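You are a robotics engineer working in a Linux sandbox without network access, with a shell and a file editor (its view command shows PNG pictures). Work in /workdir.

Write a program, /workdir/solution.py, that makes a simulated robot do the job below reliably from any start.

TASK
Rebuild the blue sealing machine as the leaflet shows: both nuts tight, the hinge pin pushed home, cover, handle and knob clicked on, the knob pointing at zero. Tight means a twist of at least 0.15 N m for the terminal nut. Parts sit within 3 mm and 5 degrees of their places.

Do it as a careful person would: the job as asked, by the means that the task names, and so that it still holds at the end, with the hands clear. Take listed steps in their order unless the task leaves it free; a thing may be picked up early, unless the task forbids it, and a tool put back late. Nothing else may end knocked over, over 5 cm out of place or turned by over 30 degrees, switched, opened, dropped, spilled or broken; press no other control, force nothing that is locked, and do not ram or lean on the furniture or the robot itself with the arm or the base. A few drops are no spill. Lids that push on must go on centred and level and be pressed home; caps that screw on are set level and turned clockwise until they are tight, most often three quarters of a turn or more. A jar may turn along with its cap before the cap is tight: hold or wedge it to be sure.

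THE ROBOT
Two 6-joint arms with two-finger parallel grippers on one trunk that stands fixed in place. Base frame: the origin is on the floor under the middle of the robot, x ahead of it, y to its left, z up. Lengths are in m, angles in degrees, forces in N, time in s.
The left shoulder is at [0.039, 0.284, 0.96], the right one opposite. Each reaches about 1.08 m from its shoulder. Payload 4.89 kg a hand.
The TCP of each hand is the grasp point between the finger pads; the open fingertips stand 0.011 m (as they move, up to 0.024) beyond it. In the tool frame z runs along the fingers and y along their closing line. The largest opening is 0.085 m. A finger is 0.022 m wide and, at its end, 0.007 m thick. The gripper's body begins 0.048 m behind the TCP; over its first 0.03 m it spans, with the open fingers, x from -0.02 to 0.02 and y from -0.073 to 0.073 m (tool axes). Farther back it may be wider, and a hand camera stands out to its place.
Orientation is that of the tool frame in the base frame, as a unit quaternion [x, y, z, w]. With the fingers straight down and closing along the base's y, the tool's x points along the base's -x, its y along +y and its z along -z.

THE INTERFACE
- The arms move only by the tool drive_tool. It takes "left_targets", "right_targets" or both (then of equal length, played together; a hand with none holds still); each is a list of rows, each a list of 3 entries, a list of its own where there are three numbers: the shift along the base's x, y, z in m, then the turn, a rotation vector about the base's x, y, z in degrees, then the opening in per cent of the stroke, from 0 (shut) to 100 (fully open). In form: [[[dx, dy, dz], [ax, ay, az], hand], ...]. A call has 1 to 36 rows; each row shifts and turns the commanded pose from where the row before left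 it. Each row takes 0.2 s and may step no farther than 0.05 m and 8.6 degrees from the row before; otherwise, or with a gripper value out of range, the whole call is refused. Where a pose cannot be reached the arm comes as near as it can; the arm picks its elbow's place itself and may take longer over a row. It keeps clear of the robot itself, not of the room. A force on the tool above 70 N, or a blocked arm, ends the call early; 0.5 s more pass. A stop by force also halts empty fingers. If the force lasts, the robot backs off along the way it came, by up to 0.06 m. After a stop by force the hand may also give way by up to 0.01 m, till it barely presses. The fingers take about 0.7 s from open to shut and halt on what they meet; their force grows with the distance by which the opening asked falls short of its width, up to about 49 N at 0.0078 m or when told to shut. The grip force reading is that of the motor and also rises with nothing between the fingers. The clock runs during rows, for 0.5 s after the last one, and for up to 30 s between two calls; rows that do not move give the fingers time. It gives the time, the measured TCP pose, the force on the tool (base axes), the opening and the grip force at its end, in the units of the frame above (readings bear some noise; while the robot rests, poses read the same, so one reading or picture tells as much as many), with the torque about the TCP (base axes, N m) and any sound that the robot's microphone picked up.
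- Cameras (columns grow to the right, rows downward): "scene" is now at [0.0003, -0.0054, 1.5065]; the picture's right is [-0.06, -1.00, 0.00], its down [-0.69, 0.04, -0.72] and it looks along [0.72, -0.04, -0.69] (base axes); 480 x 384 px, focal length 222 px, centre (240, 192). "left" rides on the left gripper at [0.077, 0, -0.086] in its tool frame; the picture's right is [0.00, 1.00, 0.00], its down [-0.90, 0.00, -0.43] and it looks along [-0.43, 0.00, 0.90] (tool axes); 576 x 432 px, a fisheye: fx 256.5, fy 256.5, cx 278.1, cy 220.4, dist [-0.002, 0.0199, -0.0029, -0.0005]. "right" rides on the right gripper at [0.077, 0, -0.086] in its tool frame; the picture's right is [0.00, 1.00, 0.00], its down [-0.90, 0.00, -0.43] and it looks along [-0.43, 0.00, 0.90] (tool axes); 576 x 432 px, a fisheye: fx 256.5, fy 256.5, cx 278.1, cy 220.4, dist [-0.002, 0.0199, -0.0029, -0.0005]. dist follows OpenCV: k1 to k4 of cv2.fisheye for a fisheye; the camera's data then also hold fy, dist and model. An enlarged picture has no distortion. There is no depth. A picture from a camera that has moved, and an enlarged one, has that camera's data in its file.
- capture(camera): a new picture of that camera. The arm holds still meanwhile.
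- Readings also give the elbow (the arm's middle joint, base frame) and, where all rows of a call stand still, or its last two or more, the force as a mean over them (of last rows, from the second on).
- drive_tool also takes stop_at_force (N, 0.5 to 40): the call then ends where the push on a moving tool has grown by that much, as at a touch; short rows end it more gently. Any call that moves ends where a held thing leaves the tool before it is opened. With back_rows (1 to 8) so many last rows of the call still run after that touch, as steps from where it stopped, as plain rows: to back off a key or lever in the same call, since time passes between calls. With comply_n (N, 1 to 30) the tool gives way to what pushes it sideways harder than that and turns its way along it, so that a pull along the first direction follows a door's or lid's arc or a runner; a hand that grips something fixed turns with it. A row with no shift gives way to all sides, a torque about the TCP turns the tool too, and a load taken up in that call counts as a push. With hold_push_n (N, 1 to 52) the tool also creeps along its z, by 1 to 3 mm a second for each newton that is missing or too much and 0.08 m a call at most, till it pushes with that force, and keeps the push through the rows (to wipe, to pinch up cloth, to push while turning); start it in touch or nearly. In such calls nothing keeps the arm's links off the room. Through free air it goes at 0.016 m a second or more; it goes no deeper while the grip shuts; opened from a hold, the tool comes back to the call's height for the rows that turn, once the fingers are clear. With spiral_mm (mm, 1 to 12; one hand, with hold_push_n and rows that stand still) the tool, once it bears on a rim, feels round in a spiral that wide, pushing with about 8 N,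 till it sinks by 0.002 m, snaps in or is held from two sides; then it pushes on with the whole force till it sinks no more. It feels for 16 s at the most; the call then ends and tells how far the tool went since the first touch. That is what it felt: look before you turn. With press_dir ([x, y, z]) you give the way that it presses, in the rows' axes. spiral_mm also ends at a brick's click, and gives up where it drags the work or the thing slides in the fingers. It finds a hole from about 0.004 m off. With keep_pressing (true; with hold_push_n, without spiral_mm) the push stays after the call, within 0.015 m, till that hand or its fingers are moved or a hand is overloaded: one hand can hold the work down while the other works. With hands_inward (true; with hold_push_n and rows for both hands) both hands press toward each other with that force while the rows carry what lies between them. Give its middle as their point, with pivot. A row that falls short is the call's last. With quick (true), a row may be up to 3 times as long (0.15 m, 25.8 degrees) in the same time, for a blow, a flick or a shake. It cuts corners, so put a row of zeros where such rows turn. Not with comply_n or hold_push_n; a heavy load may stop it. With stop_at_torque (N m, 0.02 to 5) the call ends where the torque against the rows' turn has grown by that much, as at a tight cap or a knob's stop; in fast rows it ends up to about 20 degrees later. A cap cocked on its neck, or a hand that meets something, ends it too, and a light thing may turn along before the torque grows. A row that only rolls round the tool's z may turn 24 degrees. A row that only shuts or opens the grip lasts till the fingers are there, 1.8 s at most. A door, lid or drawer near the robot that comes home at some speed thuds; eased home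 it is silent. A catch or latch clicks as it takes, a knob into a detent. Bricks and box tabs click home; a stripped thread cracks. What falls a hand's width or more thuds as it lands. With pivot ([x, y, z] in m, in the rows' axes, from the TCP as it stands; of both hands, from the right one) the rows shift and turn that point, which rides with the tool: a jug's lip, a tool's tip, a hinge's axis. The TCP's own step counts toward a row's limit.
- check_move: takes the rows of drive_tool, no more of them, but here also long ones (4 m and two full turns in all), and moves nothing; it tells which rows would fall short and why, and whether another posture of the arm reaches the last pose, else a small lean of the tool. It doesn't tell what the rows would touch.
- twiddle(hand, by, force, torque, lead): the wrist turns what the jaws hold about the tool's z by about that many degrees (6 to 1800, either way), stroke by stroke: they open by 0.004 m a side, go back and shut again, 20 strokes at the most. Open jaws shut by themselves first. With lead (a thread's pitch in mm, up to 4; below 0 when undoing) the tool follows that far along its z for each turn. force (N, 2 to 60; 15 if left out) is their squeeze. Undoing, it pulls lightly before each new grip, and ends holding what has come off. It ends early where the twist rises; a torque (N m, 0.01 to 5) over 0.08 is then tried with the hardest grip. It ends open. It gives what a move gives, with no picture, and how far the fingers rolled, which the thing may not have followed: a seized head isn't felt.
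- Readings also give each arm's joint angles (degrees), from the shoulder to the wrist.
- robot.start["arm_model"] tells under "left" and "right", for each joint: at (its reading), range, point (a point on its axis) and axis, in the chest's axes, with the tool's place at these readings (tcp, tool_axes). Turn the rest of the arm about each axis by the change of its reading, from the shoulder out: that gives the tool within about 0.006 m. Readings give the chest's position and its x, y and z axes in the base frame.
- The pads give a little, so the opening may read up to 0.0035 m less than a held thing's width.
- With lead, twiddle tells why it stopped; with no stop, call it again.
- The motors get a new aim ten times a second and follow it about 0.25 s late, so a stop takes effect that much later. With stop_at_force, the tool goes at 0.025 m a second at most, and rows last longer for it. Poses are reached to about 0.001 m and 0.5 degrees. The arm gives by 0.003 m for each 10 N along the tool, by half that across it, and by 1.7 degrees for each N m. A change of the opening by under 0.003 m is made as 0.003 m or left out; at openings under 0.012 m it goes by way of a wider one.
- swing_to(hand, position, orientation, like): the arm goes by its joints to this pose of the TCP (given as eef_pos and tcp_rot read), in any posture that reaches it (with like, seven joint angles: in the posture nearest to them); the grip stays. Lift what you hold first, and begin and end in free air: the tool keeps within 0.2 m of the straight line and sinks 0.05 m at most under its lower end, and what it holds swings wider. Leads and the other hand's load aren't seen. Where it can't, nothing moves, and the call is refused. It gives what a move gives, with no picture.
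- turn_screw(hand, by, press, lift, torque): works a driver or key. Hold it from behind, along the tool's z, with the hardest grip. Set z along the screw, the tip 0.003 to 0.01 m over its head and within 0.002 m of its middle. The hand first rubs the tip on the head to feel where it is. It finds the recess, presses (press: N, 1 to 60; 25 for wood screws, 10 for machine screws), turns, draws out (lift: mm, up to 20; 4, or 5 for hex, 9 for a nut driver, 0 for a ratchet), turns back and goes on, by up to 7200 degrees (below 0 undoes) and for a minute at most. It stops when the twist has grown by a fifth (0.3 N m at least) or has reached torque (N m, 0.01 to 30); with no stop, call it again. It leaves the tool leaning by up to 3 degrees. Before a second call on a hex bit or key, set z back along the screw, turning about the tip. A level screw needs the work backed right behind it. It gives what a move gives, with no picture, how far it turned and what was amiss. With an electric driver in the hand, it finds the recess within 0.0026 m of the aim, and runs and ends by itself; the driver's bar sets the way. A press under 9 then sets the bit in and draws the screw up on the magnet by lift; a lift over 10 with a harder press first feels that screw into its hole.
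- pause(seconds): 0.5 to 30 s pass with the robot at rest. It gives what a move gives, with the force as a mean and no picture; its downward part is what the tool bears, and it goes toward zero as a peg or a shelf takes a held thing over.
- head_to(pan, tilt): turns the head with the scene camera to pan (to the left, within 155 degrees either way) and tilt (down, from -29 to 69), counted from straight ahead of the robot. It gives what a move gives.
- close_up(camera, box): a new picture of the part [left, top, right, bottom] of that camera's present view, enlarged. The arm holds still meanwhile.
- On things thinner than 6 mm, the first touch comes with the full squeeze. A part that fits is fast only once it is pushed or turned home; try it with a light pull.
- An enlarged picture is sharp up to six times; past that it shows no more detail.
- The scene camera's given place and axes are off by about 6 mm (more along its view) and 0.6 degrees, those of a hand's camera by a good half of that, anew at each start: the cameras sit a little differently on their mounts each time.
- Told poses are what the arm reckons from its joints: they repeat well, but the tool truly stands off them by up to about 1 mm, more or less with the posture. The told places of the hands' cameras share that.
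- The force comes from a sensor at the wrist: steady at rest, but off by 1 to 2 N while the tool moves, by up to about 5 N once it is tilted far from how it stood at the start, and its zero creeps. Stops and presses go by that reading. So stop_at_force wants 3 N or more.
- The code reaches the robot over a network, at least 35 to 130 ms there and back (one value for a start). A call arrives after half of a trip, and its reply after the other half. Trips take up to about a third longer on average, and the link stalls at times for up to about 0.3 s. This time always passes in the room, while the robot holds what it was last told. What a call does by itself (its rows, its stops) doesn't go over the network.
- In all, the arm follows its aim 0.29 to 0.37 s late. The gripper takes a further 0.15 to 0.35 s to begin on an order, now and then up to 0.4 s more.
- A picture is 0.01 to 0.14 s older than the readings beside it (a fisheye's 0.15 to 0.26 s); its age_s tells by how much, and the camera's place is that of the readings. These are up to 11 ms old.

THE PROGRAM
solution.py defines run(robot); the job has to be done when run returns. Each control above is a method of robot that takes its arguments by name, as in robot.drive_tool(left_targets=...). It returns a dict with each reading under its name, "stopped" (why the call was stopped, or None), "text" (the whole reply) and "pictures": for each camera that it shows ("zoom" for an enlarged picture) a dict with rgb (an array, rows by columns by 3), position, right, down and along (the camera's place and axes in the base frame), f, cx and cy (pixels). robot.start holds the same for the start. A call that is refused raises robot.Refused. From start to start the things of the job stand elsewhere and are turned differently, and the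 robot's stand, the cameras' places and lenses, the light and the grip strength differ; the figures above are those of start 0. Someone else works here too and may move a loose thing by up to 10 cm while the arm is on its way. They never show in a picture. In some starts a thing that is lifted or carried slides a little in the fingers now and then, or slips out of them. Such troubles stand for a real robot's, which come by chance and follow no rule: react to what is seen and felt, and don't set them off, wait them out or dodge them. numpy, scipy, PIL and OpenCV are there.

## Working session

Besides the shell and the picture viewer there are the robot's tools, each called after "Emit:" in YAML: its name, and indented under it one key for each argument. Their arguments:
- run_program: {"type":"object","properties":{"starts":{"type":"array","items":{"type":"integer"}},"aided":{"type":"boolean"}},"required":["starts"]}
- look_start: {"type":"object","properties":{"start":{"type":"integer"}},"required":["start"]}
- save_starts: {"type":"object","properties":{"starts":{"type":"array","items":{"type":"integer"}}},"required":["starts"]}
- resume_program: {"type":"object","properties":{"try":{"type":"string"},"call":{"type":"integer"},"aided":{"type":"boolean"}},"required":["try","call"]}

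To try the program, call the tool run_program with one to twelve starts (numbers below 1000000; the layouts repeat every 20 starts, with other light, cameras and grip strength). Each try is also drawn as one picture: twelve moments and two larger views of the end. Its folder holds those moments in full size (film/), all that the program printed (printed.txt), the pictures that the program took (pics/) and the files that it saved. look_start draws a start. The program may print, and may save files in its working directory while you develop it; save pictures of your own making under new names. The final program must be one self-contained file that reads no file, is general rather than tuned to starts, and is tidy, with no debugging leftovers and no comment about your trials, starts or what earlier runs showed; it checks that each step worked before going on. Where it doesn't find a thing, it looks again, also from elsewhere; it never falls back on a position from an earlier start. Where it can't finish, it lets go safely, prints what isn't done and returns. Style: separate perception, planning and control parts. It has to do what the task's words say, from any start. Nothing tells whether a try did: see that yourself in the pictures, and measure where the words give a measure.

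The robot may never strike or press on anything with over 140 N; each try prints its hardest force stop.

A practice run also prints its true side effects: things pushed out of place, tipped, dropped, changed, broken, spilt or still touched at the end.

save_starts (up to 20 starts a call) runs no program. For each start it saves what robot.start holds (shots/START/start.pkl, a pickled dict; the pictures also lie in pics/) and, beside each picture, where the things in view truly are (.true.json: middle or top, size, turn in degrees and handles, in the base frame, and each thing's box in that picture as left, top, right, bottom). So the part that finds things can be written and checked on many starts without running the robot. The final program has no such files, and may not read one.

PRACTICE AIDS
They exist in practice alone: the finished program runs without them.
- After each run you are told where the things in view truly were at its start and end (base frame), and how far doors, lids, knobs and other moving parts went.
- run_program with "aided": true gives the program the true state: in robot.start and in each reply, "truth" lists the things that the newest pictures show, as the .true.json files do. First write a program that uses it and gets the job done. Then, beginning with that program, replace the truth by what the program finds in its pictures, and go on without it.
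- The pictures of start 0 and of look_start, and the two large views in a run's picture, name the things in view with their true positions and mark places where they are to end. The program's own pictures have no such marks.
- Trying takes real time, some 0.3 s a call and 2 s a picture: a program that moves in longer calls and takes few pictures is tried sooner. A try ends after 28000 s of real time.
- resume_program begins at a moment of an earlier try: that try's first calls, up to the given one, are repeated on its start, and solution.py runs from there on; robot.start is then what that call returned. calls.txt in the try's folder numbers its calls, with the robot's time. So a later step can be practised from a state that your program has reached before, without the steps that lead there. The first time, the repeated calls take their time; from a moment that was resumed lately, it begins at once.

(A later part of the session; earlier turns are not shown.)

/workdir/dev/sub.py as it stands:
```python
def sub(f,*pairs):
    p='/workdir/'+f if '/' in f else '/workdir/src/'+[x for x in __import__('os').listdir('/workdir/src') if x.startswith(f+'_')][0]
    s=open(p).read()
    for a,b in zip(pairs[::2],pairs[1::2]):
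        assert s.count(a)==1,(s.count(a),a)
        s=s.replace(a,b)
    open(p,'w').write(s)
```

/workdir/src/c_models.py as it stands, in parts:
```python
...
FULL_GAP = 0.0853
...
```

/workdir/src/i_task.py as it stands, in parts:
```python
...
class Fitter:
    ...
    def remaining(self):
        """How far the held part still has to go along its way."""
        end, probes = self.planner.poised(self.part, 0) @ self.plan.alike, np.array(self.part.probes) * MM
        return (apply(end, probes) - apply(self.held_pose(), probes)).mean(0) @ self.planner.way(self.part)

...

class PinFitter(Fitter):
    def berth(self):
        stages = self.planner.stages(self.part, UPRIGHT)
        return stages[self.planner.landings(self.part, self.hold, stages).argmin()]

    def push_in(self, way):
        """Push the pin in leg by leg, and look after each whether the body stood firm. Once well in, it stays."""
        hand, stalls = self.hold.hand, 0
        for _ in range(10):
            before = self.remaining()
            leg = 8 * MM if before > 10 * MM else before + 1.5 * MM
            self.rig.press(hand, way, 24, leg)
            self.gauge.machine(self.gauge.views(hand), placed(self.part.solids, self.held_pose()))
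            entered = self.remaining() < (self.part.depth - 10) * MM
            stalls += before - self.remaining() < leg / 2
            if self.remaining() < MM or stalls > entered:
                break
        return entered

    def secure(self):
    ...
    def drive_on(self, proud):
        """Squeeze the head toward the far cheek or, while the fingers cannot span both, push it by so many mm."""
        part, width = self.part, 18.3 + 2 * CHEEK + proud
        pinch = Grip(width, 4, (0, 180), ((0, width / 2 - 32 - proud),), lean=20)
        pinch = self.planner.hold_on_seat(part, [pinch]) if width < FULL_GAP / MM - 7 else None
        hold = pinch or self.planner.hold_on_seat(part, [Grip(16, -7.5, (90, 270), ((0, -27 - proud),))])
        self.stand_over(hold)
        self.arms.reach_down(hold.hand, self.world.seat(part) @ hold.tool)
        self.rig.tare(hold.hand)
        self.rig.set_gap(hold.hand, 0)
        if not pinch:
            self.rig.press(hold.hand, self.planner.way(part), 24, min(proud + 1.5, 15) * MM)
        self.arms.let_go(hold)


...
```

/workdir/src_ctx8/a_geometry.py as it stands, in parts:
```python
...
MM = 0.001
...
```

```bash
cd /workdir; cat src/h_control.py; cat dev/log.py | cut -c1-400
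```

```text
# ======================================================================
# Control: the robot's readings, its plain moves, and moves by feel
# ======================================================================

GIVE = 0.25 * MM


class Setback(Exception):
    """A step did not work out."""


class Rig:
    """The robot with its latest readings."""

    def __init__(self, robot):
        self.robot = robot
        self.reading = robot.start
        self.openings = dict.fromkeys(HANDS, 100.0)
        self.zeros = dict.fromkeys(HANDS, np.zeros(3))
        self.snapped = False

    def call(self, control, **arguments):
        try:
            reply = getattr(self.robot, control)(**arguments)
        except self.robot.Refused as refusal:
            raise Setback(f"{control} was refused ({refusal})") from refusal
        self.reading = {**self.reading, **reply}
        self.snapped |= "snap" in str(reply.get("heard"))
        return reply

    def tool(self, hand):
        return pose(self.reading[hand + "_eef_pos"], Rotation.from_quat(self.reading[hand + "_tcp_rot"]).as_matrix())

    def gap(self, hand):
        return self.reading[hand + "_finger_gap"]

    def force(self, hand):
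        return np.array(self.reading[hand + "_force"]) - self.zeros[hand]

    def twist(self, hand, point):
        """The torque on the tool about the upright through a point."""
        return self.reading[hand + "_torque"][2] + np.cross(self.tool(hand)[:3, 3] - point, self.force(hand))[2]

    def rest(self, seconds=0.5):
        self.call("pause", seconds=seconds)

    def tare(self, hand):
        """Take the force that the resting tool feels now as none, and forget what was heard."""
        self.rest()
        self.zeros[hand] = np.array(self.reading[hand + "_mean force"])
        self.snapped = False

    def play(self, hand, path, **options):
        """Go through the poses, a row each. Tells why the robot stopped early, if it did."""
        rows, last = [], self.tool(hand)
        for at in path:
            roll = Rotation.from_matrix(at[:3, :3] @ last[:3, :3].T).as_rotvec(degrees=True)
            rows.append([(at[:3, 3] - last[:3, 3]).tolist(), roll.tolist(), self.openings[hand]])
            last = at
        for first in range(0, len(rows), 36):
            stopped = self.call("drive_tool", **{hand + "_targets": rows[first:first + 36]}, **options)["stopped"]
            if stopped:
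                return stopped
        return None

    def follow(self, hand, path, **options):
        """Go through poses in free air."""
        stopped = self.play(hand, path, **options)
        if stopped:
            raise Setback(f"the {hand} arm was stopped ({stopped})")

    def line(self, hand, goal, **options):
        self.follow(hand, straight(self.tool(hand), goal, 30 * MM), **options)

    def touch(self, hand, goal, force=5):
        """Go slowly toward a pose, and tell whether something was met on the way."""
        return bool(self.play(hand, straight(self.tool(hand), goal, 30 * MM), stop_at_force=force))

    def ask_gap(self, hand, gap):
        """Set the opening that the next moves will carry."""
        self.openings[hand] = float(np.clip(100 * gap / FULL_GAP, 0, 100))

    def set_gap(self, hand, gap):
        self.ask_gap(hand, gap)
        self.play(hand, [self.tool(hand)] * 3)

    def holds(self, hold):
        """Whether the shut fingers have a thing of the right width between them."""
        return self.openings[hold.hand] == 0 and -4 * MM < self.gap(hold.hand) - hold.width < 2.5 * MM

    def align(self, hand, goal, way, probes, within=0.25 * MM):
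        """Come to rest at a pose, so that the probes (tool frame) are in line along the way.

        The joints stick, so each try swings out a little and comes back.
        """
        self.line(hand, goal)
        for attempt in range(10):
            here = self.tool(hand)
            miss = apply(here, probes) - apply(goal, probes)
            if np.linalg.norm(np.cross(miss, way), axis=1).max() < within * (1 + attempt / 8):
                break
            aim = between(here, goal, 0.6)
            aside = turn(way, 137 * attempt)[:3, :3] @ unit(np.cross(way, X + Y + Z))
            out = moved(aim @ turn(Z, 1.5 * (-1) ** attempt), (2.5 * aside - 4 * way) * MM)
            self.follow(hand, [out, moved(aim, -3 * MM * way), aim])

    def press(self, hand, way, force, travel):
        """Push along a way in small steps, yielding to the sides, up to the force, the travel or a snap."""
        start = self.tool(hand)[:3, 3]
        for _ in range(60):
            felt = self.force(hand)
            push, left = -felt @ way, travel - (self.tool(hand)[:3, 3] - start) @ way
            if self.snapped or push > force or left < 0.4 * MM:
                break
            aside = felt + push * way
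            aside *= np.clip(1 - 1.0 / max(np.linalg.norm(aside), 1e-6), 0, 1)
            step = min(np.clip(2 * GIVE * (force - push), MM, 2 * MM), left) * way + np.clip(0.8 * GIVE * aside, -MM, MM)
            if self.play(hand, [moved(self.tool(hand), step)]):
                break

    def rock(self, hand, upright, point, tilt, twist):
        """Rock and twist the pressing tool about a point, so that what it presses on cannot stay cocked."""
        for side in (X, Y, unit(X + Y), unit(X - Y)):
            if self.snapped:
                break
            tool = self.tool(hand)
            centred = pose(rotation=upright[:3, :3] @ tool[:3, :3].T) @ moved(tool, -point)
            self.play(hand, [moved(turn(side, share * tilt) @ turn(Z, share * twist) @ centred, point)
                             for share in (0.5, 1, 0.5, 0, -0.5, -1, -0.5, 0)])

    def ease(self, hand):
        """Give way until the tool bears next to nothing, so that it will not lurch when it lets go."""
        for _ in range(5):
            felt = self.force(hand)
            if np.linalg.norm(felt) < 3:
                break
            self.play(hand, [moved(self.tool(hand), GIVE * felt * np.array([0.5, 0.5, 1.0]))])


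class Arms:
    """Moves along planned ways, and takes and leaves things. One hand works while the other is parked."""

    def __init__(self, rig, planner):
        self.rig, self.planner = rig, planner

    def park(self, *hands):
        for hand in hands:
            distance, angle = apart(self.rig.tool(hand), PARKED[hand])
            if distance > 10 * MM or angle > 5:
                self.move(hand, PARKED[hand])

    def travel(self, hand, goal, gap=None, load=(), but=None):
        self.park(other(hand))
        self.move(hand, goal, gap, load, but)

    def move(self, hand, goal, gap=None, load=(), but=None):
        rig = self.rig
        path = self.planner.route(hand, rig.tool(hand), goal, max(rig.gap(hand), gap or 0), load, but)
        if path is None:
            raise Setback(f"the {hand} arm has no free way")
        if gap is not None:
            rig.ask_gap(hand, gap)
        rig.follow(hand, path)
        if apart(rig.tool(hand), goal)[0] > MM:
            rig.line(hand, goal)
        if apart(rig.tool(hand), goal)[0] > 5 * MM:
            raise Setback(f"the {hand} arm fell short")

    def lift(self, hand, height=LIFT):
        tool = self.rig.tool(hand)
        self.rig.line(hand, self.planner.raised(hand, tool, tool[2, 3] + height))

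    def lower(self, hand):
        """Go straight down until the hand, or what it holds, meets something."""
        tool = self.rig.tool(hand)
        self.rig.touch(hand, moved(tool, (self.planner.world.table - tool[2, 3]) * Z), 4)

    def take_up(self, hand, load, but):
        self.rig.follow(hand, self.planner.lift_off(hand, self.rig.tool(hand), self.rig.gap(hand), load, but))

    def reach_down(self, hand, tool):
        """Lower the open hand to a pose, or to just above the ground if that comes a little sooner."""
        if self.rig.touch(hand, tool):
            if apart(self.rig.tool(hand), tool)[0] > 5 * MM:
                raise Setback("the fingers met something on the way down")
            self.lift(hand, 2 * MM)

    def skim(self, hand, tool):
        """Feel for the ground near a pose, and stay just above it."""
        self.reach_down(hand, moved(tool, 12 * MM * Z))
        self.set_down(hand, tool)
        self.lift(hand, 1.3 * MM + GIVE * self.rig.force(hand)[2])

    def shut_on(self, hold):
        self.rig.set_gap(hold.hand, 0)
        if not self.rig.holds(hold):
            raise Setback("the fingers did not get hold of it")

    def let_go(self, hold):
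        self.rig.ease(hold.hand)
        self.rig.set_gap(hold.hand, hold.release_gap)
        self.lift(hold.hand)

    def join(self, hold, tool):
        """Take hold of what the other hand holds, or else come away again."""
        self.move(hold.hand, tool @ shift(z=-STAND_OFF), hold.open_gap)
        try:
            self.reach_down(hold.hand, tool)
            self.shut_on(hold)
        except Setback:
            self.back_off(hold)
            raise

    def back_off(self, hold):
        self.rig.set_gap(hold.hand, hold.open_gap)
        self.rig.line(hold.hand, self.rig.tool(hold.hand) @ shift(z=-STAND_OFF))

    def set_down(self, hand, tool):
        """Lower the hand toward a pose, until it or what it holds stands on something."""
        self.rig.line(hand, moved(tool, 12 * MM * Z))
        self.rig.tare(hand)
        if not self.rig.touch(hand, moved(tool, 4 * MM * Z), 4):
            self.rig.press(hand, -Z, 2.5, 10 * MM)




# ---- development logging
import inspect as _i, pickle as _p, time as _t, os as _os, json as _j
np.set_printoptions(suppress=True,precision=1,linewidth=220)
_U=np.r_[[1000]*3,[57.3]*3]; _S=dict(n=0,calls=0,rig=None,truth=[],fitter=None,t0=_t.time(),quiet=0)
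_f=open('log.txt','w')
def _log(*a): print('%4d %4.0f'%(_S['calls'],_S['rig'].reading['time']),*a,file=_f,flush=True)
_v=lambda v,p=1:' '.join('%.*f'%(p,x) for x in v)
_call=Rig.call
def _c(self,control,**k):
    _S['rig']=self; r=_call(self,control,**k); _S['calls']+=1
    if r.get('truth'): _S['truth']=r['truth']
    if r.get('stopped') or r.get('heard'): _log('   !',control,'stopped:',r.get('stopped'),'heard:',r.get('heard'))
    return r
Rig.call=_c
_locate=locate
def locate(sights,guess,belief,*a,**k):
    fit=_locate(sights,guess,belief,*a,**k); who=_i.stack()[1].function
    if who=='<genexpr>' and _i.stack()[2].function=='fitted': who='fitted'
    if who in('<genexpr>','<listcomp>','seek','tumbled'): return fit
    _S['n']+=1; name='f%03d_%s'%(_S['n'],who)
    _log('  ',name,'d',_v(step_of(inverse(guess)@fit.at)*_U),'sup %.2f n %d'%(fit.support,fit.count))
    ims=[]
    for view,solids in sights:
        im=view.rgb.copy()
        try: e,px,n=seen_outline(view,solids,fit.at,6)
        except Exception: continue
        for p,w in zip(px,e.weights):
            if np.abs(p).max()<5000: cv2.circle(im,tuple(np.round(p*16).astype(int)),12,(255,0,0) if w>=.5 else (255,255,0),-1,cv2.LINE_AA,4)
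        ims.append(np.pad(im,((0,max(576-im.shape[0],0)),(0,0),(0,0)))[:576])
    cv2.imwrite(name+'.jpg',np.hstack(ims)[...,::-1])
    sl=[(dict(v.__dict__,rgb=cv2.imencode('.png',v.rgb)[1],_tones={},blinds=[s.__dict__ for s in v.blinds]),[s.__dict__ for s in so]) for v,so in sights]
    _p.dump((sl,guess,belief,a,k,fit.__dict__),open(name+'.pkl','wb'))
    return fit
def _wrap(cls,name,before=None,after=None):
    f=getattr(cls,name)
    def g(self,*a,**k):
        if before: before(self,*a,**k)
        r=f(self,*a,**k)
        if after: after(self,r,*a,**k)
        return r
    setattr(cls,name,g)
_play=Rig.play
def _pl(self,hand,path,**k):
    r=_play(self,hand,path,**k); who=_i.stack()[2].function; F=_S['fitter']
    if who in ('press','tighten') or _i.stack()[3].function=='~' or _i.stack()[1].function in('ease','press'):
        e=''
        if F and F.held is not None and F.plan.stage is None:
            e=_v(step_of(inverse(F.planner.poised(F.part,0))@F.held_pose()@inverse(F.plan.alike))*_U)
        _log('     ',e,'F',_v(self.force(hand),0),'M',_v(self.reading[hand+'_torque'],2),'gap %.1f'%(self.gap(hand)*1000))
    return r
Rig.play=_pl
def _state(F):
    _S['fitter']=F; _log('=====',F.part.name,'real %.0f cpu %.0f'%(_t.time()-_S['t0'],_t.process_time()))
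    e=F.scout.eyes
    _p.dump(dict(calls=_S['calls'],world=F.world.__dict__,cor=e.corrections,mounts=e.mounts,lenses={k:dict(v.__dict__,_tones={}) for k,v in e.lenses.items()},op=F.rig.openings,start={k:v for k,v in _S['start'].items() if k!='pictures'}),open('state_%s.pkl'%F.part.name.replace(' ','_'),'wb'))
_wrap(Fitter,'install',_state)
def _plan(P,r,part,*a):
    if r: H=r.hold; _log(' plan',H.hand,'lean %.0f yaw %.0f at'%(np.degrees(np.arcsin(H.tool[:3,2]@H.anchor[:3,0])),heading(H.anchor)),_v(H.anchor[:3,3]*1000,0),'cost %.1f'%H.cost,'spare %.0f src'%(H.spare*1000),_at(P.world.loose[part.name]),'STAGE '+_at(r.stage) if r.stage is not None else '','ROUGH'*r.rough,'RELAY '+_at(r.relay[0]) if r.relay else '',part.name)
_at=lambda A:_v(A[:3,3],3)+' %.0f up '%heading(A)+_v(A[2,:3],1)
def _ex(S,r,part,place,eye): _log(' examine',_v(place[:3,3],3),'->',_at(r[1])+' sup %.2f'%r[0] if r[0]>.7 else None)
_wrap(Scout,'examine',None,_ex)
def _tu(G,r,views,part,place,eye):
    _S['n']+=1; _p.dump(dict(name=part.name,place=place,eye=eye,world=G.world.__dict__,views=[dict(v.__dict__,rgb=cv2.imencode('.png',v.rgb)[1],_tones={},blinds=[s.__dict__ for s in v.blinds]) for v in views]),open('f%03d_tumbled.pkl'%_S['n'],'wb'))
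    ims=[]
    for v in views:
        im=v.rgb.copy()
        for p in seen_outline(v,part.solids,r[1],6)[1] if r[0] else []:
            if np.abs(p).max()<5000: cv2.circle(im,tuple(np.round(p*16).astype(int)),12,(255,0,0),-1,cv2.LINE_AA,4)
        ims.append(np.pad(im,((0,max(576-im.shape[0],0)),(0,0),(0,0)))[:576])
    cv2.imwrite('f%03d_tumbled.jpg'%_S['n'],np.hstack(ims)[...,::-1])
_wrap(Gauge,'tumbled',None,_tu)
_wrap(Planner,'transfer',None,_plan)
_wrap(World,'find',None,lambda W,r,part,c:_log(' find',part.name,(_v(W.loose[part.name][:3,3],3)+' %.0f'%heading(W.loose[part.name])) if r else 'NONE'))
_wrap(Arms,'shut_on',None,lambda A,r,H:_i.stack()[2].function=='stroke' or _log('  shut gap %.1f force %.0f'%(A.rig.gap(H.hand)*1000,A.rig.reading[H.hand+'_grasp_force'])))
_wrap(Rig,'align',None,lambda R,r,h,g,way,pr,**k:_log('  aligned',_v((apply(R.tool(h),pr)-apply(g,pr)).ravel()*1000,2)))
def _un(F): _S['gf']=F.rig.reading[F.hold.hand+'_grasp_force']
_wrap(NutFitter,'unhand',_un,lambda F,r:_log('   ',_i.stack()[2].function,F.sweep,'grip %.0f twist %.2f F'%(_S['gf'],r[3]),_v(r[:3],0),'off',_v(F.offsets[:,:2].ravel()*1000)))
def _tr(*words):
    for t in _S['truth']:
        if any(w in t['name'] for w in (words or [_S['fitter'].part.name.split()[-1] if _S['fitter'] else 'body'])): _log('  TRUE',t['name'],_v(t['centre'],3),'yaw',t['yaw'],'tilt',t.get('tilt'),'z',t.get('foot_top_z'))
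_wrap(Setback,'__init__',lambda s,*a:(_log('SETBACK',*a),_tr()))
_wrap(Rig,'set_gap',None,lambda R,r,h,g:_i.stack()[2].function=='secure' and _log('   gap asked %.1f is %.1f grip %.0f F'%(g*1000,R.gap(h)*1000,R.reading[h+'_grasp_force']),_v(R.force(h),0)))
_wrap(Fitter,'seek',None,lambda F,r,*a:_tr())
_wrap(Fitter,'install',None,lambda F,r:_tr())
_wrap(Rig,'rock',None,lambda R,r,h,*a:_log('  rocked F',_v(R.force(h),0)))
_run=run
def run(robot):
    _S['start']=robot.start
    if not _os.path.exists('/workdir/resume.txt'): _run(robot)
    else:
        _w=open('/workdir/resume.txt').read().split(); st=_p.load(open(_w[0],'rb')); _S['calls']=st['calls']; _S['start']=st['start']
        rig=Rig(robot); rig.openings=st['op']; _S['rig']=rig; _w[1:] or rig.rest(); world=World(**{k.replace('clicked','fast'):v for k,v in st['world'].items()}); eyes=Eyes.__new__(Eyes)
        eyes.rig,eyes.corrections,eyes.mounts,eyes.lenses=rig,st['cor'],st['mounts'],{}
        for k,d in st['lenses'].items(): eyes.lenses[k]=View.__new__(View); eyes.lenses[k].__dict__.update(d)
        arms=Arms(rig,Planner(st['start'],world)); scout=Scout(arms,Gauge(eyes,world))
        if _w[1:]: return exec(open(_w[1]).read(),dict(globals(),**locals()))
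        try:
            for n in PARTS:
                if n not in world.fitted: FITTERS.get(n,Fitter)(scout,PARTS[n]).install()
        except Setback as s: print('gave up',s)
        arms.park(*HANDS)
    _log('END real %.0f cpu %.0f'%(_t.time()-_S['t0'],_t.process_time()))
```

```bash
cd /workdir; cat lg; cat sm; cat dev/e61.py; n=$(grep -n '===== pin' runs/041_start31/log.txt | cut -d: -f1); tail -n +$n runs/041_start31/log.txt | cut -c1-130 | head -150
```

```text
#!/bin/bash
# lg RUN [all]: log without press traces / truth
if [ "$2" = all ]; then grep -v '   truth' /workdir/runs/$1/log.txt; else grep -v '^ *[0-9]\+ \+[0-9]\+       ' /workdir/runs/$1/log.txt | grep -v '   truth'; fi | cut -c1-170
#!/usr/bin/env python3
import sys,glob,re
for d in sorted(glob.glob('/workdir/runs/'+sys.argv[1])):
    L=open(d+'/log.txt').read()
    if '===== '+sys.argv[2] not in L: continue
    L=L.split('===== '+sys.argv[2])[1].split('=====')[0]; out=[]; lt=set()
    for l in L.splitlines()[1:]:
        w=l.split()
        if len(w)<3: continue
        if w[2]=='TRUE':
            m=re.search(r'(\S+) (\S+) (\S+) yaw \S+ tilt (\S+)',l); t='T(%.0f,%.0f,%.0f t%s)'%(float(m[1])*100,float(m[2])*100,float(m[3])*1000-730,m[4])
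            if t not in lt: out.append(t)
            lt.add(t)
        elif w[2]=='examine': out.append('x' if w[-1]=='None' else 'X(%.0f,%.0f u%s s%s)'%(float(w[7])*100,float(w[8])*100,w[-3],w[-1]))
        elif w[2]=='plan': out.append('stage' if 'STAGE' in l else 'plan')
        elif w[2]=='SETBACK': out.append('[%s %s]'%(w[0],' '.join(w[3:9])))
        elif w[2] in('ERROR','FAILED','shut'): out.append(w[2])
    print(d.split('start')[1]+':',' '.join(out)[:int(sys.argv[3]) if sys.argv[3:] else 600])


# ---- development: let go of some parts on purpose, to exercise the recovery
_carry=Fitter.carry; _dropped=set()
def _drop(F,at):
    rig,part,hand,planner=F.rig,F.part,F.hold.hand,F.planner
    rng=_S.setdefault('rng',np.random.default_rng(int(_S['start']['pictures']['scene']['rgb'].sum())))
    if part.name in _dropped or rng.random()>_SHARE: _dropped.add(part.name); return _carry(F,at)
    _dropped.add(part.name); path=planner.route(hand,rig.tool(hand),at@inverse(F.held),rig.gap(hand),placed(part.solids,F.held),part.name)
    if rng.random()<_TILT:
        t=rig.tool(hand); big=rng.random()<.6 and not part.rest
        ax=X if not part.round else unit(np.r_[rng.normal(size=2),0]); g=moved(t@turn(ax,rng.choice([-1,1])*(rng.uniform(48,58) if big and part.name!="arm" else rng.uniform(5,25))),np.r_[rng.uniform(-.02,.02,2)*bool(part.rest),.005])
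        if np.isfinite(planner.costs(hand,g[None],FULL_GAP,part.name)[0]): rig.line(hand,g)
        rig.set_gap(hand,FULL_GAP); rig.line(hand,moved(t,.02*Z)); _log('DROP tilted')
    else:
        k=int(rng.integers(0,max(len(path)-2,1))); rows=[]; last=rig.tool(hand)
        for i,a in enumerate(path[:k+3]):
            rows.append([(a[:3,3]-last[:3,3]).tolist(),Rotation.from_matrix(a[:3,:3]@last[:3,:3].T).as_rotvec(degrees=True).tolist(),0 if i<k else min(100,100*(F.hold.width+.008)/FULL_GAP)]); last=a
        for f in range(0,len(rows),36): rig.call('drive_tool',**{hand+'_targets':rows[f:f+36]})
        rig.set_gap(hand,F.hold.open_gap); _log('DROP %d/%d'%(k,len(path)))
    F.gauge.views(hand); raise Setback("dropped")
Fitter.carry=_drop; _SHARE,_TILT=1.0,.75
NutFitter.secure=lambda F:None
_inst=Fitter.install
def _in(F):
    try: _inst(F)
    except Exception:
        import traceback; _log('FAILED',traceback.format_exc()[-600:]); F.world.loose.pop(F.part.name,None); _print('FAILED',F.part.name)
        for h in HANDS: F.rig.set_gap(h,FULL_GAP)
        if F.part.name=='arm': raise Setback('arm')
Fitter.install=_in
_print=print
def print(*a,**k):
    if k: _print(*a,**k)
    else:
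        import sys,traceback
        if sys.exc_info()[0] is not Setback: _log('ERROR',traceback.format_exc()[-900:])
_sf=Scout.seek_fallen
def _seek(S,part,near):
    try: _sf(S,part,near)
    except Setback as s:
        if 'nowhere' in str(s): raise KeyError('not found')
        raise
Scout.seek_fallen=_seek; ROUNDS=9
1340 2209 ===== pin real 4176 cpu 449
1340 2209  plan right lean 0 yaw 90 at 0 -26 -2 cost 0.0 spare 16 src 0.864 -0.302 0.754 -116 up 0.0 0.0 1.0    pin
1343 2218    f152_loose d 1.2 -0.2 -0.1 -0.0 -0.1 -0.2 sup 0.78 n 150
1343 2218    f153_loose d -0.4 0.1 0.0 0.0 -0.0 0.1 sup 0.87 n 44
1346 2220    f154_loose d 0.2 -0.7 0.5 -0.0 -0.1 -0.1 sup 0.84 n 152
1346 2220    f155_loose d -0.3 0.1 0.1 0.0 -0.0 0.3 sup 0.93 n 44
1348 2224   shut gap 15.6 force 49
1352 2231 DROP tilted
1354 2232 SETBACK dropped
1354 2232   TRUE hinge pin 0.856 -0.344 0.736 yaw 111.0 tilt 99 z [0.723, 0.749]
1354 2232   TRUE pin rest 0.863 -0.303 0.743 yaw -116.0 tilt 0 z [0.73, 0.757]
1372 2257  examine 0.855 -0.344 0.729 -> 0.856 -0.344 0.735 -103 up 0.0 -0.1 1.0 sup 1.35
1372 2257   TRUE hinge pin 0.856 -0.344 0.736 yaw 111.0 tilt 99 z [0.723, 0.749]
1372 2257   TRUE pin rest 0.863 -0.303 0.743 yaw -116.0 tilt 0 z [0.73, 0.757]
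1372 2257  plan right lean 10 yaw 90 at 0 -30 -1 cost 0.4 spare 16 src 0.856 -0.344 0.735 -103 up 0.0 -0.1 1.0    pin
1376 2268    f157_loose d 1.1 -0.2 -0.6 0.0 0.0 -2.3 sup 0.79 n 48
1379 2271    f158_loose d -0.0 -0.1 0.6 0.0 -0.0 0.2 sup 0.81 n 50
1381 2274   shut gap 15.6 force 49
1387 2280    f159_held d -0.8 -0.4 0.4 0.0 -1.2 0.5 sup 0.83 n 310
1387 2280    f160_held d -0.9 -0.4 0.4 0.0 -1.3 0.5 sup 0.83 n 310
1387 2280    f161_machine d 0.7 -1.6 -0.6 -0.0 -0.2 -0.1 sup 0.74 n 284
1389 2284   aligned 0.52 0.08 -0.05 0.51 0.01 0.06
1391 2286       -0.3 -46.0 0.2 -0.0 -0.2 0.2 F 0 0 0 M -0.06 -0.01 0.04 gap 15.6
1392 2287       0.1 -44.4 0.0 -0.1 -0.2 0.1 F -1 1 1 M -0.17 0.01 0.03 gap 15.6
1393 2288       0.1 -43.5 -0.2 -0.2 -0.2 0.1 F -4 1 2 M -0.07 0.05 0.05 gap 15.6
1394 2289       0.3 -42.5 0.1 -0.2 -0.1 0.2 F -6 2 2 M -0.06 0.07 0.05 gap 15.6
1395 2290       -0.3 -40.6 -0.3 -0.4 -0.2 0.1 F -8 1 2 M -0.12 0.01 -0.02 gap 15.6
1397 2291    f162_machine d 0.5 0.0 0.7 -0.0 0.0 0.1 sup 0.68 n 83
1398 2292       -1.1 -38.7 -0.2 -0.4 -0.3 0.0 F -8 3 2 M -0.28 0.04 -0.01 gap 15.6
1399 2293       -1.1 -37.6 0.0 -0.5 -0.3 0.1 F -10 3 1 M -0.11 0.02 0.05 gap 15.6
1400 2294       -1.3 -35.5 -0.2 -0.4 -0.4 0.0 F -9 1 3 M -0.09 0.03 -0.03 gap 15.6
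1401 2295       -1.1 -33.0 0.0 -0.5 -0.3 0.1 F -8 2 1 M -0.06 0.03 0.03 gap 15.6
1402 2296       -1.1 -32.9 0.1 -0.4 -0.3 0.1 F -8 2 1 M -0.04 0.03 0.03 gap 15.6
1404 2297    f163_machine d -0.7 0.4 -0.3 0.0 -0.0 0.1 sup 0.59 n 83
1405 2299       -0.4 -30.7 0.6 -0.5 -0.3 -0.1 F -10 1 2 M -0.16 0.04 -0.05 gap 15.6
1406 2300       -0.2 -29.1 0.6 -0.3 -0.2 0.1 F -9 3 2 M -0.17 -0.09 0.01 gap 15.6
1407 2301       -0.4 -27.8 0.9 -0.5 -0.2 -0.1 F -9 3 1 M -0.18 0.02 0.03 gap 15.6
1408 2302       -0.6 -25.3 0.7 -0.5 -0.3 -0.1 F -9 2 0 M -0.20 0.03 -0.05 gap 15.6
1410 2303    f164_machine d 0.4 0.9 0.2 0.0 -0.1 0.3 sup 0.67 n 86
1411 2304       -0.7 -24.1 0.4 -0.4 -0.3 -0.3 F -9 1 2 M -0.22 0.05 -0.07 gap 15.6
1412 2305       -0.5 -22.9 0.6 -0.5 -0.3 -0.2 F -8 3 -0 M -0.18 0.10 0.00 gap 15.6
1413 2306       -0.4 -20.7 0.6 -0.5 -0.3 -0.3 F -9 1 1 M -0.17 0.04 -0.05 gap 15.6
1414 2307       -0.4 -17.9 0.5 -0.5 -0.4 -0.5 F -9 -1 1 M -0.12 0.07 -0.07 gap 15.6
1416 2308    f165_machine d 1.2 0.4 3.1 -0.0 0.0 0.2 sup 0.59 n 104
1417 2309       -1.6 -17.4 -2.4 -0.5 -0.4 -0.4 F -9 1 1 M -0.05 0.04 0.00 gap 15.6
1418 2310       -1.3 -14.7 -2.2 -0.3 -0.5 -0.5 F -10 -1 1 M -0.08 -0.02 -0.06 gap 15.6
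1419 2311       -1.0 -13.0 -2.3 -0.5 -0.5 -0.6 F -10 -1 1 M -0.04 -0.10 -0.06 gap 15.6
1420 2312       -0.9 -11.9 -2.4 -0.4 -0.4 -0.4 F -9 1 1 M -0.09 -0.01 -0.01 gap 15.6
1421 2313       -0.9 -10.5 -2.1 -0.4 -0.4 -0.4 F -9 1 0 M -0.14 0.06 0.00 gap 15.6
1423 2314    f166_machine d 0.5 4.9 0.8 -0.1 -0.0 0.1 sup 0.58 n 104
1424 2315       -0.9 -13.2 -3.0 -0.3 -0.4 -0.6 F -9 -1 1 M -0.15 -0.01 -0.02 gap 15.6
1425 2316       -0.6 -11.4 -2.9 -0.4 -0.5 -0.5 F -10 -1 1 M -0.22 0.03 0.04 gap 15.6
1426 2317       -0.4 -9.6 -3.0 -0.4 -0.5 -0.3 F -10 -1 2 M -0.14 0.11 0.12 gap 15.6
1427 2318       -0.1 -8.2 -3.0 -0.4 -0.4 -0.2 F -11 1 2 M -0.14 0.04 0.19 gap 15.6
1428 2319       0.0 -7.0 -3.2 -0.6 -0.4 -0.0 F -10 -1 -1 M -0.19 0.05 0.23 gap 15.6
1430 2320    f167_machine d 1.4 4.2 3.1 -0.0 -0.0 0.2 sup 0.53 n 109
1431 2322       -1.1 -9.2 -6.2 -0.6 -0.4 -0.1 F -10 -1 -1 M -0.17 0.12 0.32 gap 15.6
1432 2323       -0.6 -7.9 -6.1 -0.6 -0.4 -0.1 F -11 -1 1 M -0.17 0.11 0.36 gap 16.0
1433 2324       -0.4 -6.1 -6.3 -0.6 -0.4 0.0 F -11 -2 0 M -0.11 0.13 0.44 gap 16.0
1434 2324       -0.1 -4.5 -6.4 -0.6 -0.3 0.2 F -11 2 -0 M -0.14 0.10 0.48 gap 16.0
1435 2326       0.2 -2.7 -6.5 -0.6 -0.4 0.2 F -11 -2 -0 M -0.06 0.17 0.53 gap 16.0
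1437 2327    f168_machine d 0.6 5.7 1.5 -0.0 -0.0 0.3 sup 0.52 n 110
1438 2328        F -6 1 -2 M -0.07 0.16 0.53 gap 16.0
1439 2329        F -6 1 -0 M -0.02 0.08 0.55 gap 16.0
1440 2330        F -3 1 -1 M -0.03 0.06 0.55 gap 16.0
1441 2331        F -0 0 -2 M -0.03 0.10 0.56 gap 16.0
1447 2335    f169_machine d 0.1 -0.6 0.9 0.1 -0.2 -0.0 sup 0.31 n 343
1447 2335    f170_machine d -0.5 -0.3 -8.3 -0.3 -0.0 6.7 sup 0.68 n 455
1447 2335    f171_fitted d -0.5 -6.5 -0.1 0.0 0.0 -0.1 sup 0.23 n 162
1447 2335    f172_fitted d -0.5 -6.5 -0.1 0.0 0.0 -0.1 sup 0.23 n 162
1447 2335 SETBACK it is not seen in the hinge
1447 2335   TRUE hinge pin 0.880 -0.205 0.822 yaw 75.0 tilt 99 z [0.812, 0.832]
1447 2335   TRUE pin rest 0.863 -0.303 0.743 yaw -116.0 tilt 0 z [0.73, 0.757]
1466 2364  examine 0.837 -0.188 0.730 -> None
1473 2375  examine 0.813 -0.170 0.730 -> None
1480 2392  examine 0.847 -0.177 0.778 -> 0.839 -0.183 0.786 6 up -0.0 -0.1 1.0 sup 0.84
1486 2408  examine 0.808 -0.212 0.730 -> None
1499 2430  examine 0.826 -0.519 0.730 -> 0.823 -0.515 0.737 42 up 0.0 -0.1 1.0 sup 0.94
1510 2457  examine 0.853 -0.250 0.780 -> 0.855 -0.226 0.814 178 up 0.0 -0.3 1.0 sup 0.98
1516 2469  examine 0.831 -0.243 0.730 -> None
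1526 2486  examine 0.828 -0.156 0.779 -> None
1533 2505  examine 0.867 -0.157 0.779 -> None
1545 2534  examine 0.878 -0.174 0.779 -> None
1551 2545  examine 0.914 -0.177 0.779 -> 0.878 -0.204 0.815 -97 up 0.1 -0.1 1.0 sup 1.34
1551 2545   TRUE hinge pin 0.880 -0.205 0.822 yaw 74.0 tilt 99 z [0.812, 0.832]
1551 2545   TRUE pin rest 0.863 -0.303 0.743 yaw -116.0 tilt 0 z [0.73, 0.757]
1551 2545  plan right lean 10 yaw 90 at 0 -26 -1 cost 0.2 spare 16 src 0.878 -0.204 0.815 -97 up 0.1 -0.1 1.0    pin
1554 2557    f184_loose d 1.5 2.0 2.3 -0.0 0.0 -0.4 sup 0.87 n 32
1557 2560    f185_loose d -0.5 -1.2 1.2 -0.0 -0.0 1.0 sup 0.91 n 32
1560 2562    f186_loose d 0.5 -0.3 0.5 -0.0 0.0 -1.1 sup 0.89 n 32
1562 2565   shut gap 16.0 force 48
1565 2570 SETBACK the right arm fell short
1565 2570   TRUE hinge pin 0.848 -0.210 0.824 yaw 104.0 tilt 104 z [0.811, 0.836]
1565 2570   TRUE pin rest 0.863 -0.303 0.743 yaw -116.0 tilt 0 z [0.73, 0.757]
1566 2573    ! drive_tool stopped: stopped in row 11 (right hand): the held thing left the tool; the commanded pose is now the mea
1566 2573 SETBACK the right arm was stopped (stopped in row 11 (right hand): the held thing left the tool; the commanded pose is n
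1566 2573   TRUE hinge pin 0.828 -0.198 0.821 yaw 34.0 tilt 95 z [0.81, 0.832]
1566 2573   TRUE pin rest 0.863 -0.303 0.743 yaw -116.0 tilt 0 z [0.73, 0.757]
1588 2605  examine 0.824 -0.231 0.730 -> None
1601 2627  examine 0.860 -0.204 0.779 -> None
1609 2647  examine 0.819 -0.191 0.779 -> None
1620 2675  examine 0.774 -0.251 0.730 -> None
1630 2695  examine 0.844 -0.167 0.779 -> 0.821 -0.190 0.815 -84 up -0.1 0.3 1.0 sup 0.85
1654 2756  examine 0.855 -0.247 0.779 -> None
1660 2769  examine 0.815 -0.236 0.779 -> 0.783 -0.189 0.817 81 up -0.0 0.0 1.0 sup 1.26
1660 2769   TRUE hinge pin 0.828 -0.198 0.821 yaw 35.0 tilt 95 z [0.81, 0.833]
1660 2769   TRUE pin rest 0.863 -0.303 0.743 yaw -116.0 tilt 0 z [0.73, 0.757]
1660 2769  plan right lean 0 yaw 90 at 0 -30 -2 cost 0.1 spare 16 src 0.783 -0.189 0.817 81 up -0.0 0.0 1.0    pin
1663 2780    f194_loose d 1.5 0.4 -1.7 -0.0 0.0 -3.4 sup 0.62 n 50
1666 2783    f195_loose d -1.5 0.4 0.4 0.0 -0.0 3.8 sup 0.66 n 50
1669 2785    f196_loose d 0.4 0.3 -0.5 -0.0 -0.0 -1.5 sup 0.52 n 50
1671 2789   shut gap 15.6 force 48
1673 2794    ! drive_tool stopped: stopped in row 14 (right hand): the held thing left the tool; the commanded pose is now the mea
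1673 2794 SETBACK the right arm was stopped (stopped in row 14 (right hand): the held thing left the tool; the commanded pose is n
1673 2794   TRUE hinge pin 0.774 -0.151 0.821 yaw 43.0 tilt 119 z [0.806, 0.835]
1673 2794   TRUE pin rest 0.863 -0.303 0.743 yaw -116.0 tilt 0 z [0.73, 0.757]
1693 2821  examine 0.735 -0.118 0.728 -> None
1707 2842  examine 0.856 -0.080 0.730 -> 0.849 -0.077 0.757 47 up -0.0 -0.1 1.0 sup 0.78
1739 2911  examine 0.828 -0.130 0.730 -> None
1751 2947 SETBACK it is nowhere in sight
1751 2947   TRUE hinge pin 0.785 -0.146 0.820 yaw 44.0 tilt 118 z [0.805, 0.835]
1751 2947 FAILED a,**k)
  File "solution.py", line 2702, in g
    r=f(self,*a,**k)
  File "solution.py", line 2140, in install
    self.move_on()
    ~~~~~~~~~~~~^^
  File "solution.py", line 2152, in move_on
    self.seek()
    ~~~~~~~~~^^
  File "solution.py", line 2702, in g
    r=f(self,*a,**k)
  File "solution.py", line 2215, in seek
    self.scout.seek_fallen(part, self.last_place)
    ~~~~~~~~~~~~~~~~~~~~~~^^^^^^^^^^^^^^^^^^^^^^^
  File "solution.py", line 2808, in _seek
    if 'nowhere' in str(s): raise KeyError('not found')
                            ^^^^^^^^^^^^^^^^^^^^^^^^^^^
KeyError: 'not found'

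1753 2950 ===== handle real 5354 cpu 607
1753 2950  plan left lean 30 yaw 90 at 0 0 11 cost 4.2 spare 16 src 0.953 0.131 0.729 87 up 0.0 0.0 1.0    handle
1757 2958    f200_loose d 7.0 -5.2 -0.3 0.0 -0.0 1.9 sup 0.90 n 65
1760 2961    f201_loose d 0.1 0.1 -0.1 0.0 -0.0 -0.1 sup 0.87 n 69
1762 2965   shut gap 67.9 force 48
1766 2971 DROP tilted
1768 2972 SETBACK dropped
1768 2972   TRUE arm handle 0.944 0.152 0.737 yaw -86.0 tilt 0 z [0.73, 0.745]
1781 2992  examine 0.944 0.151 0.731 -> 0.943 0.151 0.729 94 up 0.0 0.0 1.0 sup 1.82
1781 2992   TRUE arm handle 0.944 0.152 0.737 yaw -86.0 tilt 0 z [0.73, 0.745]
```

```bash
cd /workdir; cp -r src src_ctx9; cat > /tmp/ed.py <<'E'
exec(open('/workdir/dev/sub.py').read())
sub('i','''            if self.remaining() < MM or stalls > entered:
                break
        return entered
''','''            if self.remaining() < MM or stalls > (entered and self.remaining() > self.SPANNED * MM):
                break
        return entered

    def sits(self, error):
        """Whether the pin is in the hinge at all: lifting it from there would drag the machine along."""
        return (np.abs(error[:3, 3] / MM - (0, -20, 0)) < (10, 25, 12)).all() and error[1, 1] > 0.9
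''',
'''class PinFitter(Fitter):
''','''class PinFitter(Fitter):
    SPANNED = 20

''',
'''if width < FULL_GAP / MM - 7 else None''','''if proud < self.SPANNED else None''')
sub('./dev/log.py','world=F.world.__dict__','world=dict(F.world.__dict__,felt=[])','world=G.world.__dict__','world=dict(G.world.__dict__,felt=[])')
E
python3 /tmp/ed.py; cat dev/sub.py; ./build.sh dev/log.py; ls resume.txt; sed -n 1,260p src/g_plan.py
```

```text
def sub(f,*pairs):
    p='/workdir/'+f if '/' in f else '/workdir/src/'+[x for x in __import__('os').listdir('/workdir/src') if x.startswith(f+'_')][0]
    s=open(p).read()
    for a,b in zip(pairs[::2],pairs[1::2]):
        assert s.count(a)==1,(s.count(a),a)
        s=s.replace(a,b)
    open(p,'w').write(s)
# ======================================================================
# Planning: what the arms reach, how a part is held, and the ways between
# ======================================================================

PARKED = {"left": shift(0.34, 0.38, 1.10) @ FINGERS_DOWN, "right": shift(0.34, -0.38, 1.10) @ FINGERS_DOWN}
LEANS = (0, -10, 10, -20, 20, -30, 30, -40, 40)
SPARE_GAP = 16 * MM
LIFT = 40 * MM
HOVER = 10 * MM
NARROWEST_RELEASE = 21 * MM
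TALLEST_STAND = 125 * MM
CROWDED = 15 * MM
HANDS_APART, STAND_OFF = 62 * MM, 100 * MM
NOTHING = np.inf, None

# Ever bolder ways to get at a part: the share of the usual clearance, the hand's tilts, and the fingers' spare gap.
BOLDNESS = ((1.0, (0,), SPARE_GAP), (0.7, (0, -7, 7), SPARE_GAP), (0.25, (0, -7, 7, -13, 13), SPARE_GAP),
            (0.1, (0, -7, 7), SPARE_GAP / 2))


def other(hand):
    return HANDS[1 - HANDS.index(hand)]


class Kinematics:
    """Closed-form postures of one arm, with the elbow up and the wrist as at the start."""

    def __init__(self, start, hand):
        model = start["arm_model"][hand]
        points, axes = np.array(model["point"]) + start["chest position"], np.array(model["axis"])
        to_tcp = np.array(model["tcp"]) + start["chest position"] - points[5]
        self.base, self.side = points[0], -axes[0][2]
        self.upper, self.fore = (np.linalg.norm(np.cross(points[b] - points[a], axes[1])) for a, b in ((1, 3), (3, 4)))
        self.offset = (points[5] - self.base) @ axes[1]
        self.neck, self.hand = abs(to_tcp @ axes[5]), abs(to_tcp @ axes[6])
        self.limits = np.delete(np.array(model["range"]), 2, axis=0)

    def solve(self, tools):
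        """The joint angles for tool poses (nan beyond reach), and points along the wrist and the forearm."""
        along = tools[:, :3, 2]
        wrist = tools[:, :3, 3] - self.hand * along - self.base
        radius = np.maximum(np.hypot(wrist[:, 0], wrist[:, 1]), 0.2)
        pan = np.arctan2(wrist[:, 1], wrist[:, 0]) - np.arcsin(self.offset / radius)
        ahead = np.c_[np.cos(pan), np.sin(pan), 0 * pan]
        across = np.cross(Z, ahead)
        neck = unit(np.cross(along, across))
        end = wrist - self.neck * neck
        out, up = (end * ahead).sum(1), end[:, 2]
        cosine = (out ** 2 + up ** 2 - self.upper ** 2 - self.fore ** 2) / (2 * self.upper * self.fore)
        elbow = np.arccos(np.where(np.abs(cosine) < 1, cosine, np.nan))
        lift = np.arctan2(out, up) - np.arctan2(self.fore * np.sin(elbow), self.upper + self.fore * cosine)
        pitch = lift + elbow + np.pi / 2 - np.arctan2((neck * ahead).sum(1), neck[:, 2])
        swing = np.arccos(-self.side * (along * across).sum(1))
        roll = self.side * np.arctan2(-(tools[:, :3, 1] * neck).sum(1), -(tools[:, :3, 0] * neck).sum(1))
        middle = self.upper * (np.sin(lift)[:, None] * ahead + np.cos(lift)[:, None] * Z)
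        bend = end - self.offset * across
        links = np.stack([wrist, end, bend, 0.75 * bend + 0.25 * middle, (bend + middle) / 2], 1) + self.base
        return np.degrees(np.c_[-self.side * pan, lift, elbow, pitch, swing, roll]), np.nan_to_num(links)

    def strain(self, angles):
        """How poor postures are: stretched or near a joint's end. It is infinite for those not to be taken."""
        room = np.minimum(angles - self.limits[:, 0], self.limits[:, 1] - angles).min(1)
        elbow = angles[:, 2]
        cost = (np.maximum(50 - elbow, 0) / 16) ** 2 + (np.maximum(25 - room, 0) / 15) ** 2
        return np.where((room > 5) & (elbow > 15) & (elbow < 150) & (np.abs(angles[:, 4] - 90) < 62), cost, np.inf)


def clearance(centres, radii, solids):
    """For each set of spheres, the least gap to the solids, counted up to 5 cm."""
    gaps = np.full(centres.shape[:2], 0.05)
    for solid in solids:
        near = np.linalg.norm(centres - solid.at[:3, 3], axis=-1) < np.linalg.norm(solid.half) + radii + 0.05
        if near.any():
            gaps[near] = np.minimum(gaps[near], solid.distance(centres[near]) - np.broadcast_to(radii, near.shape)[near])
    return gaps.min(1)


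def spheres_at(tools, spheres):
    return spheres[:, :3] @ tools[:, :3, :3].transpose(0, 2, 1) + tools[:, None, :3, 3]


def frame_points(solids):
    """Spheres of no size all through the box round the solids."""
    return np.pad(lattice(solids, 15 * MM), ((0, 0), (0, 1)))


@dataclass
class Hold:
    """A hand on a part, with poses in the part's frame.

    anchor stands upright between the pads. tool is the tool's pose once the part lies against
    both pads, and pick its pose while they close, which may be tilted to gain reach.
    """
    hand: str
    width: float
    anchor: np.ndarray
    tool: np.ndarray
    pick: np.ndarray
    cost: float
    spare: float = SPARE_GAP

    @staticmethod
    def fingers(width, lean):
        """The tool's pose over an anchor, which lies between the middles of the pads' round corners."""
        return FINGERS_DOWN @ turn(Y, lean) @ shift(z=5.3 * MM - fingertip(width))

    @classmethod
    def of(cls, hand, grip, yaw, place, lean, tilt, spare):
        dip = np.abs(np.sin(np.radians((lean, tilt)))) * (5.7, grip.width / 2 + 10)
        anchor, fingers = spot(*place, grip.floor + 5.3 + dip.sum()) @ turn(Z, yaw), cls.fingers(grip.width * MM, lean)
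        cost = grip.cost + (lean / 20) ** 2 + abs(tilt) / 3 + np.linalg.norm(np.subtract(place, grip.spots[0])) / 30
        return cls(hand, grip.width * MM, anchor, anchor @ fingers, anchor @ turn(X, tilt) @ fingers, cost, spare)

    @classmethod
    def across(cls, part, up, ahead, spare):
        """The holds on a fallen part that lean from the side that is up toward the side ahead.

        The fingertips stay clear of the ground with either side up.
        """
        across, holds = np.cross(up, ahead), []
        height, length, width = np.abs([up, ahead, across]) @ part.extent
        middle = corners_of(part.solids).mean(0) + np.maximum(11.7 * MM - np.array([height, length]) / 2, 0) @ [up, ahead]
        for hand, side, change in itertools.product(HANDS, SIDES, (0, 7, 15) if width < WIDEST_GRIP * MM else ()):
            anchor = pose(middle, np.c_[side * ahead, side * across, up])
            tool = anchor @ cls.fingers(width, 45 * side + change)
            holds.append(cls(hand, width, anchor, tool, tool, 0.0, spare))
        return holds

    def placed(self, at):
        return replace(self, anchor=at @ self.anchor, tool=at @ self.tool, pick=at @ self.pick)

    @property
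    def open_gap(self):
        return min(self.width + self.spare, FULL_GAP)

    @property
    def release_gap(self):
        return float(np.clip(self.width + SPARE_GAP / 2, NARROWEST_RELEASE, FULL_GAP))


@dataclass
class Transfer:
    """A part taken with a hold, and brought to a stage or, with none, to its seat.

    It counts as turned by first where it lies, and by alike where it is left. A rough hold takes it
    at whatever width the fingers find. A relay is the pose at which it goes over to the other hand,
    and that hand's hold.
    """
    hold: Hold
    first: np.ndarray
    alike: np.ndarray
    stage: np.ndarray = None
    rough: bool = False
    relay: tuple = None


class Planner:
    """Chooses holds and ways that the arms can take without meeting anything."""

    def __init__(self, start, world):
        self.world = world
        self.arms = {hand: Kinematics(start, hand) for hand in HANDS}

    def surroundings(self, hand):
        """The solids that no task brings the hand near to."""
        idle = box((-120, 120), (-120, 120), (-330, 20), "black").placed(PARKED[other(hand)])
        return [idle] + ([] if self.world.leaflet is None else placed(LEAFLET + WALL, self.world.leaflet))

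    def costs(self, hand, tools, gap, but=None, care=1.0, picking=False):
        """How poor each tool pose is; infinite where it is beyond reach or the hand would meet something."""
        world, arm = self.world, self.arms[hand]
        angles, links = arm.solve(tools)
        costs = arm.strain(angles)
        good = np.flatnonzero(np.isfinite(costs))
        spheres = hand_spheres(gap)
        centres, radii, afar = spheres_at(tools[good], spheres), spheres[:, 3], self.surroundings(hand)
        room = np.min([clearance(centres, radii, world.lying(but)) / (4 * MM), clearance(centres, radii, afar) / (12 * MM),
                       clearance(links[good], 0.06, afar) / (20 * MM)], axis=0)
        free = ((room > care) & (clearance(centres, radii, world.machine(but) + world.felt) > 0)
                & ((centres[..., 2] - radii).min(1) > world.table) & (links[good, :, 2].min(1) > world.table + 0.075))
        if picking:
            room = np.minimum(room, clearance(centres + 4 * MM * Z, radii, world.machine(but)) / (4 * MM))
        costs[good] = np.where(free, costs[good] + 5 * np.maximum(1 - room, 0) + self.risk(centres, radii), np.inf)
        return costs

    def landings(self, part, hold, poses, care=1.0):
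        """How poor it is to come down with a hold on a part, for each of its poses."""
        tools = np.reshape(poses, (-1, 4, 4)) @ hold.tool
        stations = [moved(tools, rise * Z) for rise in (0, LIFT / 2, LIFT)]
        return hold.cost + np.max([self.costs(hold.hand, at, hold.open_gap, part.name, care, True) for at in stations], axis=0)

    def risk(self, centres, radii):
        """The cost of coming near things that are not modelled: clutter, and whatever stands in line with the leaflet."""
        face = self.world.leaflet @ LEAFLET[0].at
        behind = np.maximum(((centres - face[:3, 3]) @ face[:3, 1] + radii).max(1), 0)
        low = centres[..., 2] - radii < self.world.table + 55 * MM
        near = np.zeros(low.shape, bool)
        if len(self.world.clutter):
            near[low] = cKDTree(self.world.clutter[:, :2]).query(centres[low][:, :2])[0] < (low * radii)[low] + 6 * MM
        return behind / (60 * MM) + 2.0 * near.any(1)

    @staticmethod
    def holds(grips, hand, tilts=(0,), spare=SPARE_GAP):
        return [Hold.of(hand, grip, yaw, place, lean, tilt, spare) for grip in grips for yaw in grip.yaws
                for place in grip.spots for lean in LEANS if abs(lean) <= grip.lean for tilt in tilts]

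    def handholds(self, part, attitude, lean=0, tilts=(0,), spare=SPARE_GAP):
        """Both hands' holds from above on a part that lies in any attitude, the best first."""
        grips, ground = list(part.handholds(attitude, lean)), inverse(part.lie(attitude))
        return sorted((hold.placed(ground) for hand in HANDS for hold in self.holds(grips, hand, tilts, spare)),
                      key=lambda hold: hold.cost)

    def rate(self, part, holds, stations, care, picking=False):
        """For each hold of one hand: its least cost for the part to pass these poses, and the turn that gives it."""
        costs = np.zeros((len(holds), len(part.alike)))
        for width in {hold.width for hold in holds}:
            rows = [row for row, hold in enumerate(holds) if hold.width == width]
            tools = np.array([alike @ (holds[row].pick if picking else holds[row].tool)
                              for row in rows for alike in part.alike])
            worst = np.zeros(len(tools))
            for at, spare in stations:
                live = np.isfinite(worst)
                gap = min(width + spare, FULL_GAP)
                here = self.costs(holds[0].hand, at @ tools[live], gap, part.name, care, picking)
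                worst[live] = np.maximum(worst[live], here)
            costs[rows] = worst.reshape(len(rows), -1)
        costs += [0 if alike[2, 2] > 0.999 else 0.05 * apart(pose(), alike)[1] for alike in part.alike]
        return costs.min(1), costs.argmin(1)

    def on_table(self, part, holds, at, care, picking=True):
        stations = [(moved(at, rise * Z), holds[0].spare) for rise in (0, LIFT / 2, LIFT)]
        return self.rate(part, holds, stations, care, picking)

    def at_seat(self, part, holds, care):
        stations = [(self.poised(part, 0), SPARE_GAP / 2), (moved(self.world.seat(part), LIFT * Z), SPARE_GAP)]
        stations += [(self.poised(part, back), 0) for back in (part.depth * MM / 2, part.depth * MM + HOVER)]
        return self.rate(part, holds, stations, care)

    def way(self, part):
        return self.world.seat(part)[:3, :3] @ part.way

    def poised(self, part, back):
        """The part's pose on its way in, so far before the way's end."""
        return moved(self.world.seat(part) @ part.poise, -back * self.way(part))

    def transfer(self, part, shunned=(), aside=False):
        """The best move for a loose part, toward its seat or only aside; or None. Holds like the shunned ones come last."""
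        def stigma(hold):
            return 3 * sum(hold.hand == bad.hand and np.allclose(hold.anchor, bad.anchor) for bad in shunned)

        source = self.world.loose[part.name]
        source = moved(source, max(self.world.table - corners_of(placed(part.solids, source))[:, 2].min(), 0) * Z)
        onward = (self.rightings, self.relays) if part.wrongness(source) else (self.fittings, self.returns)
        for kinds, boldness in itertools.product(([] if aside else onward, [self.shiftings]), BOLDNESS):
            options = [option for kind in kinds for option in kind(part, source, stigma, *boldness)]
            cost, plan = min(options, key=lambda option: option[0], default=NOTHING)
            if np.isfinite(cost):
                return plan
        return None
ls: cannot access 'resume.txt': No such file or directory
```

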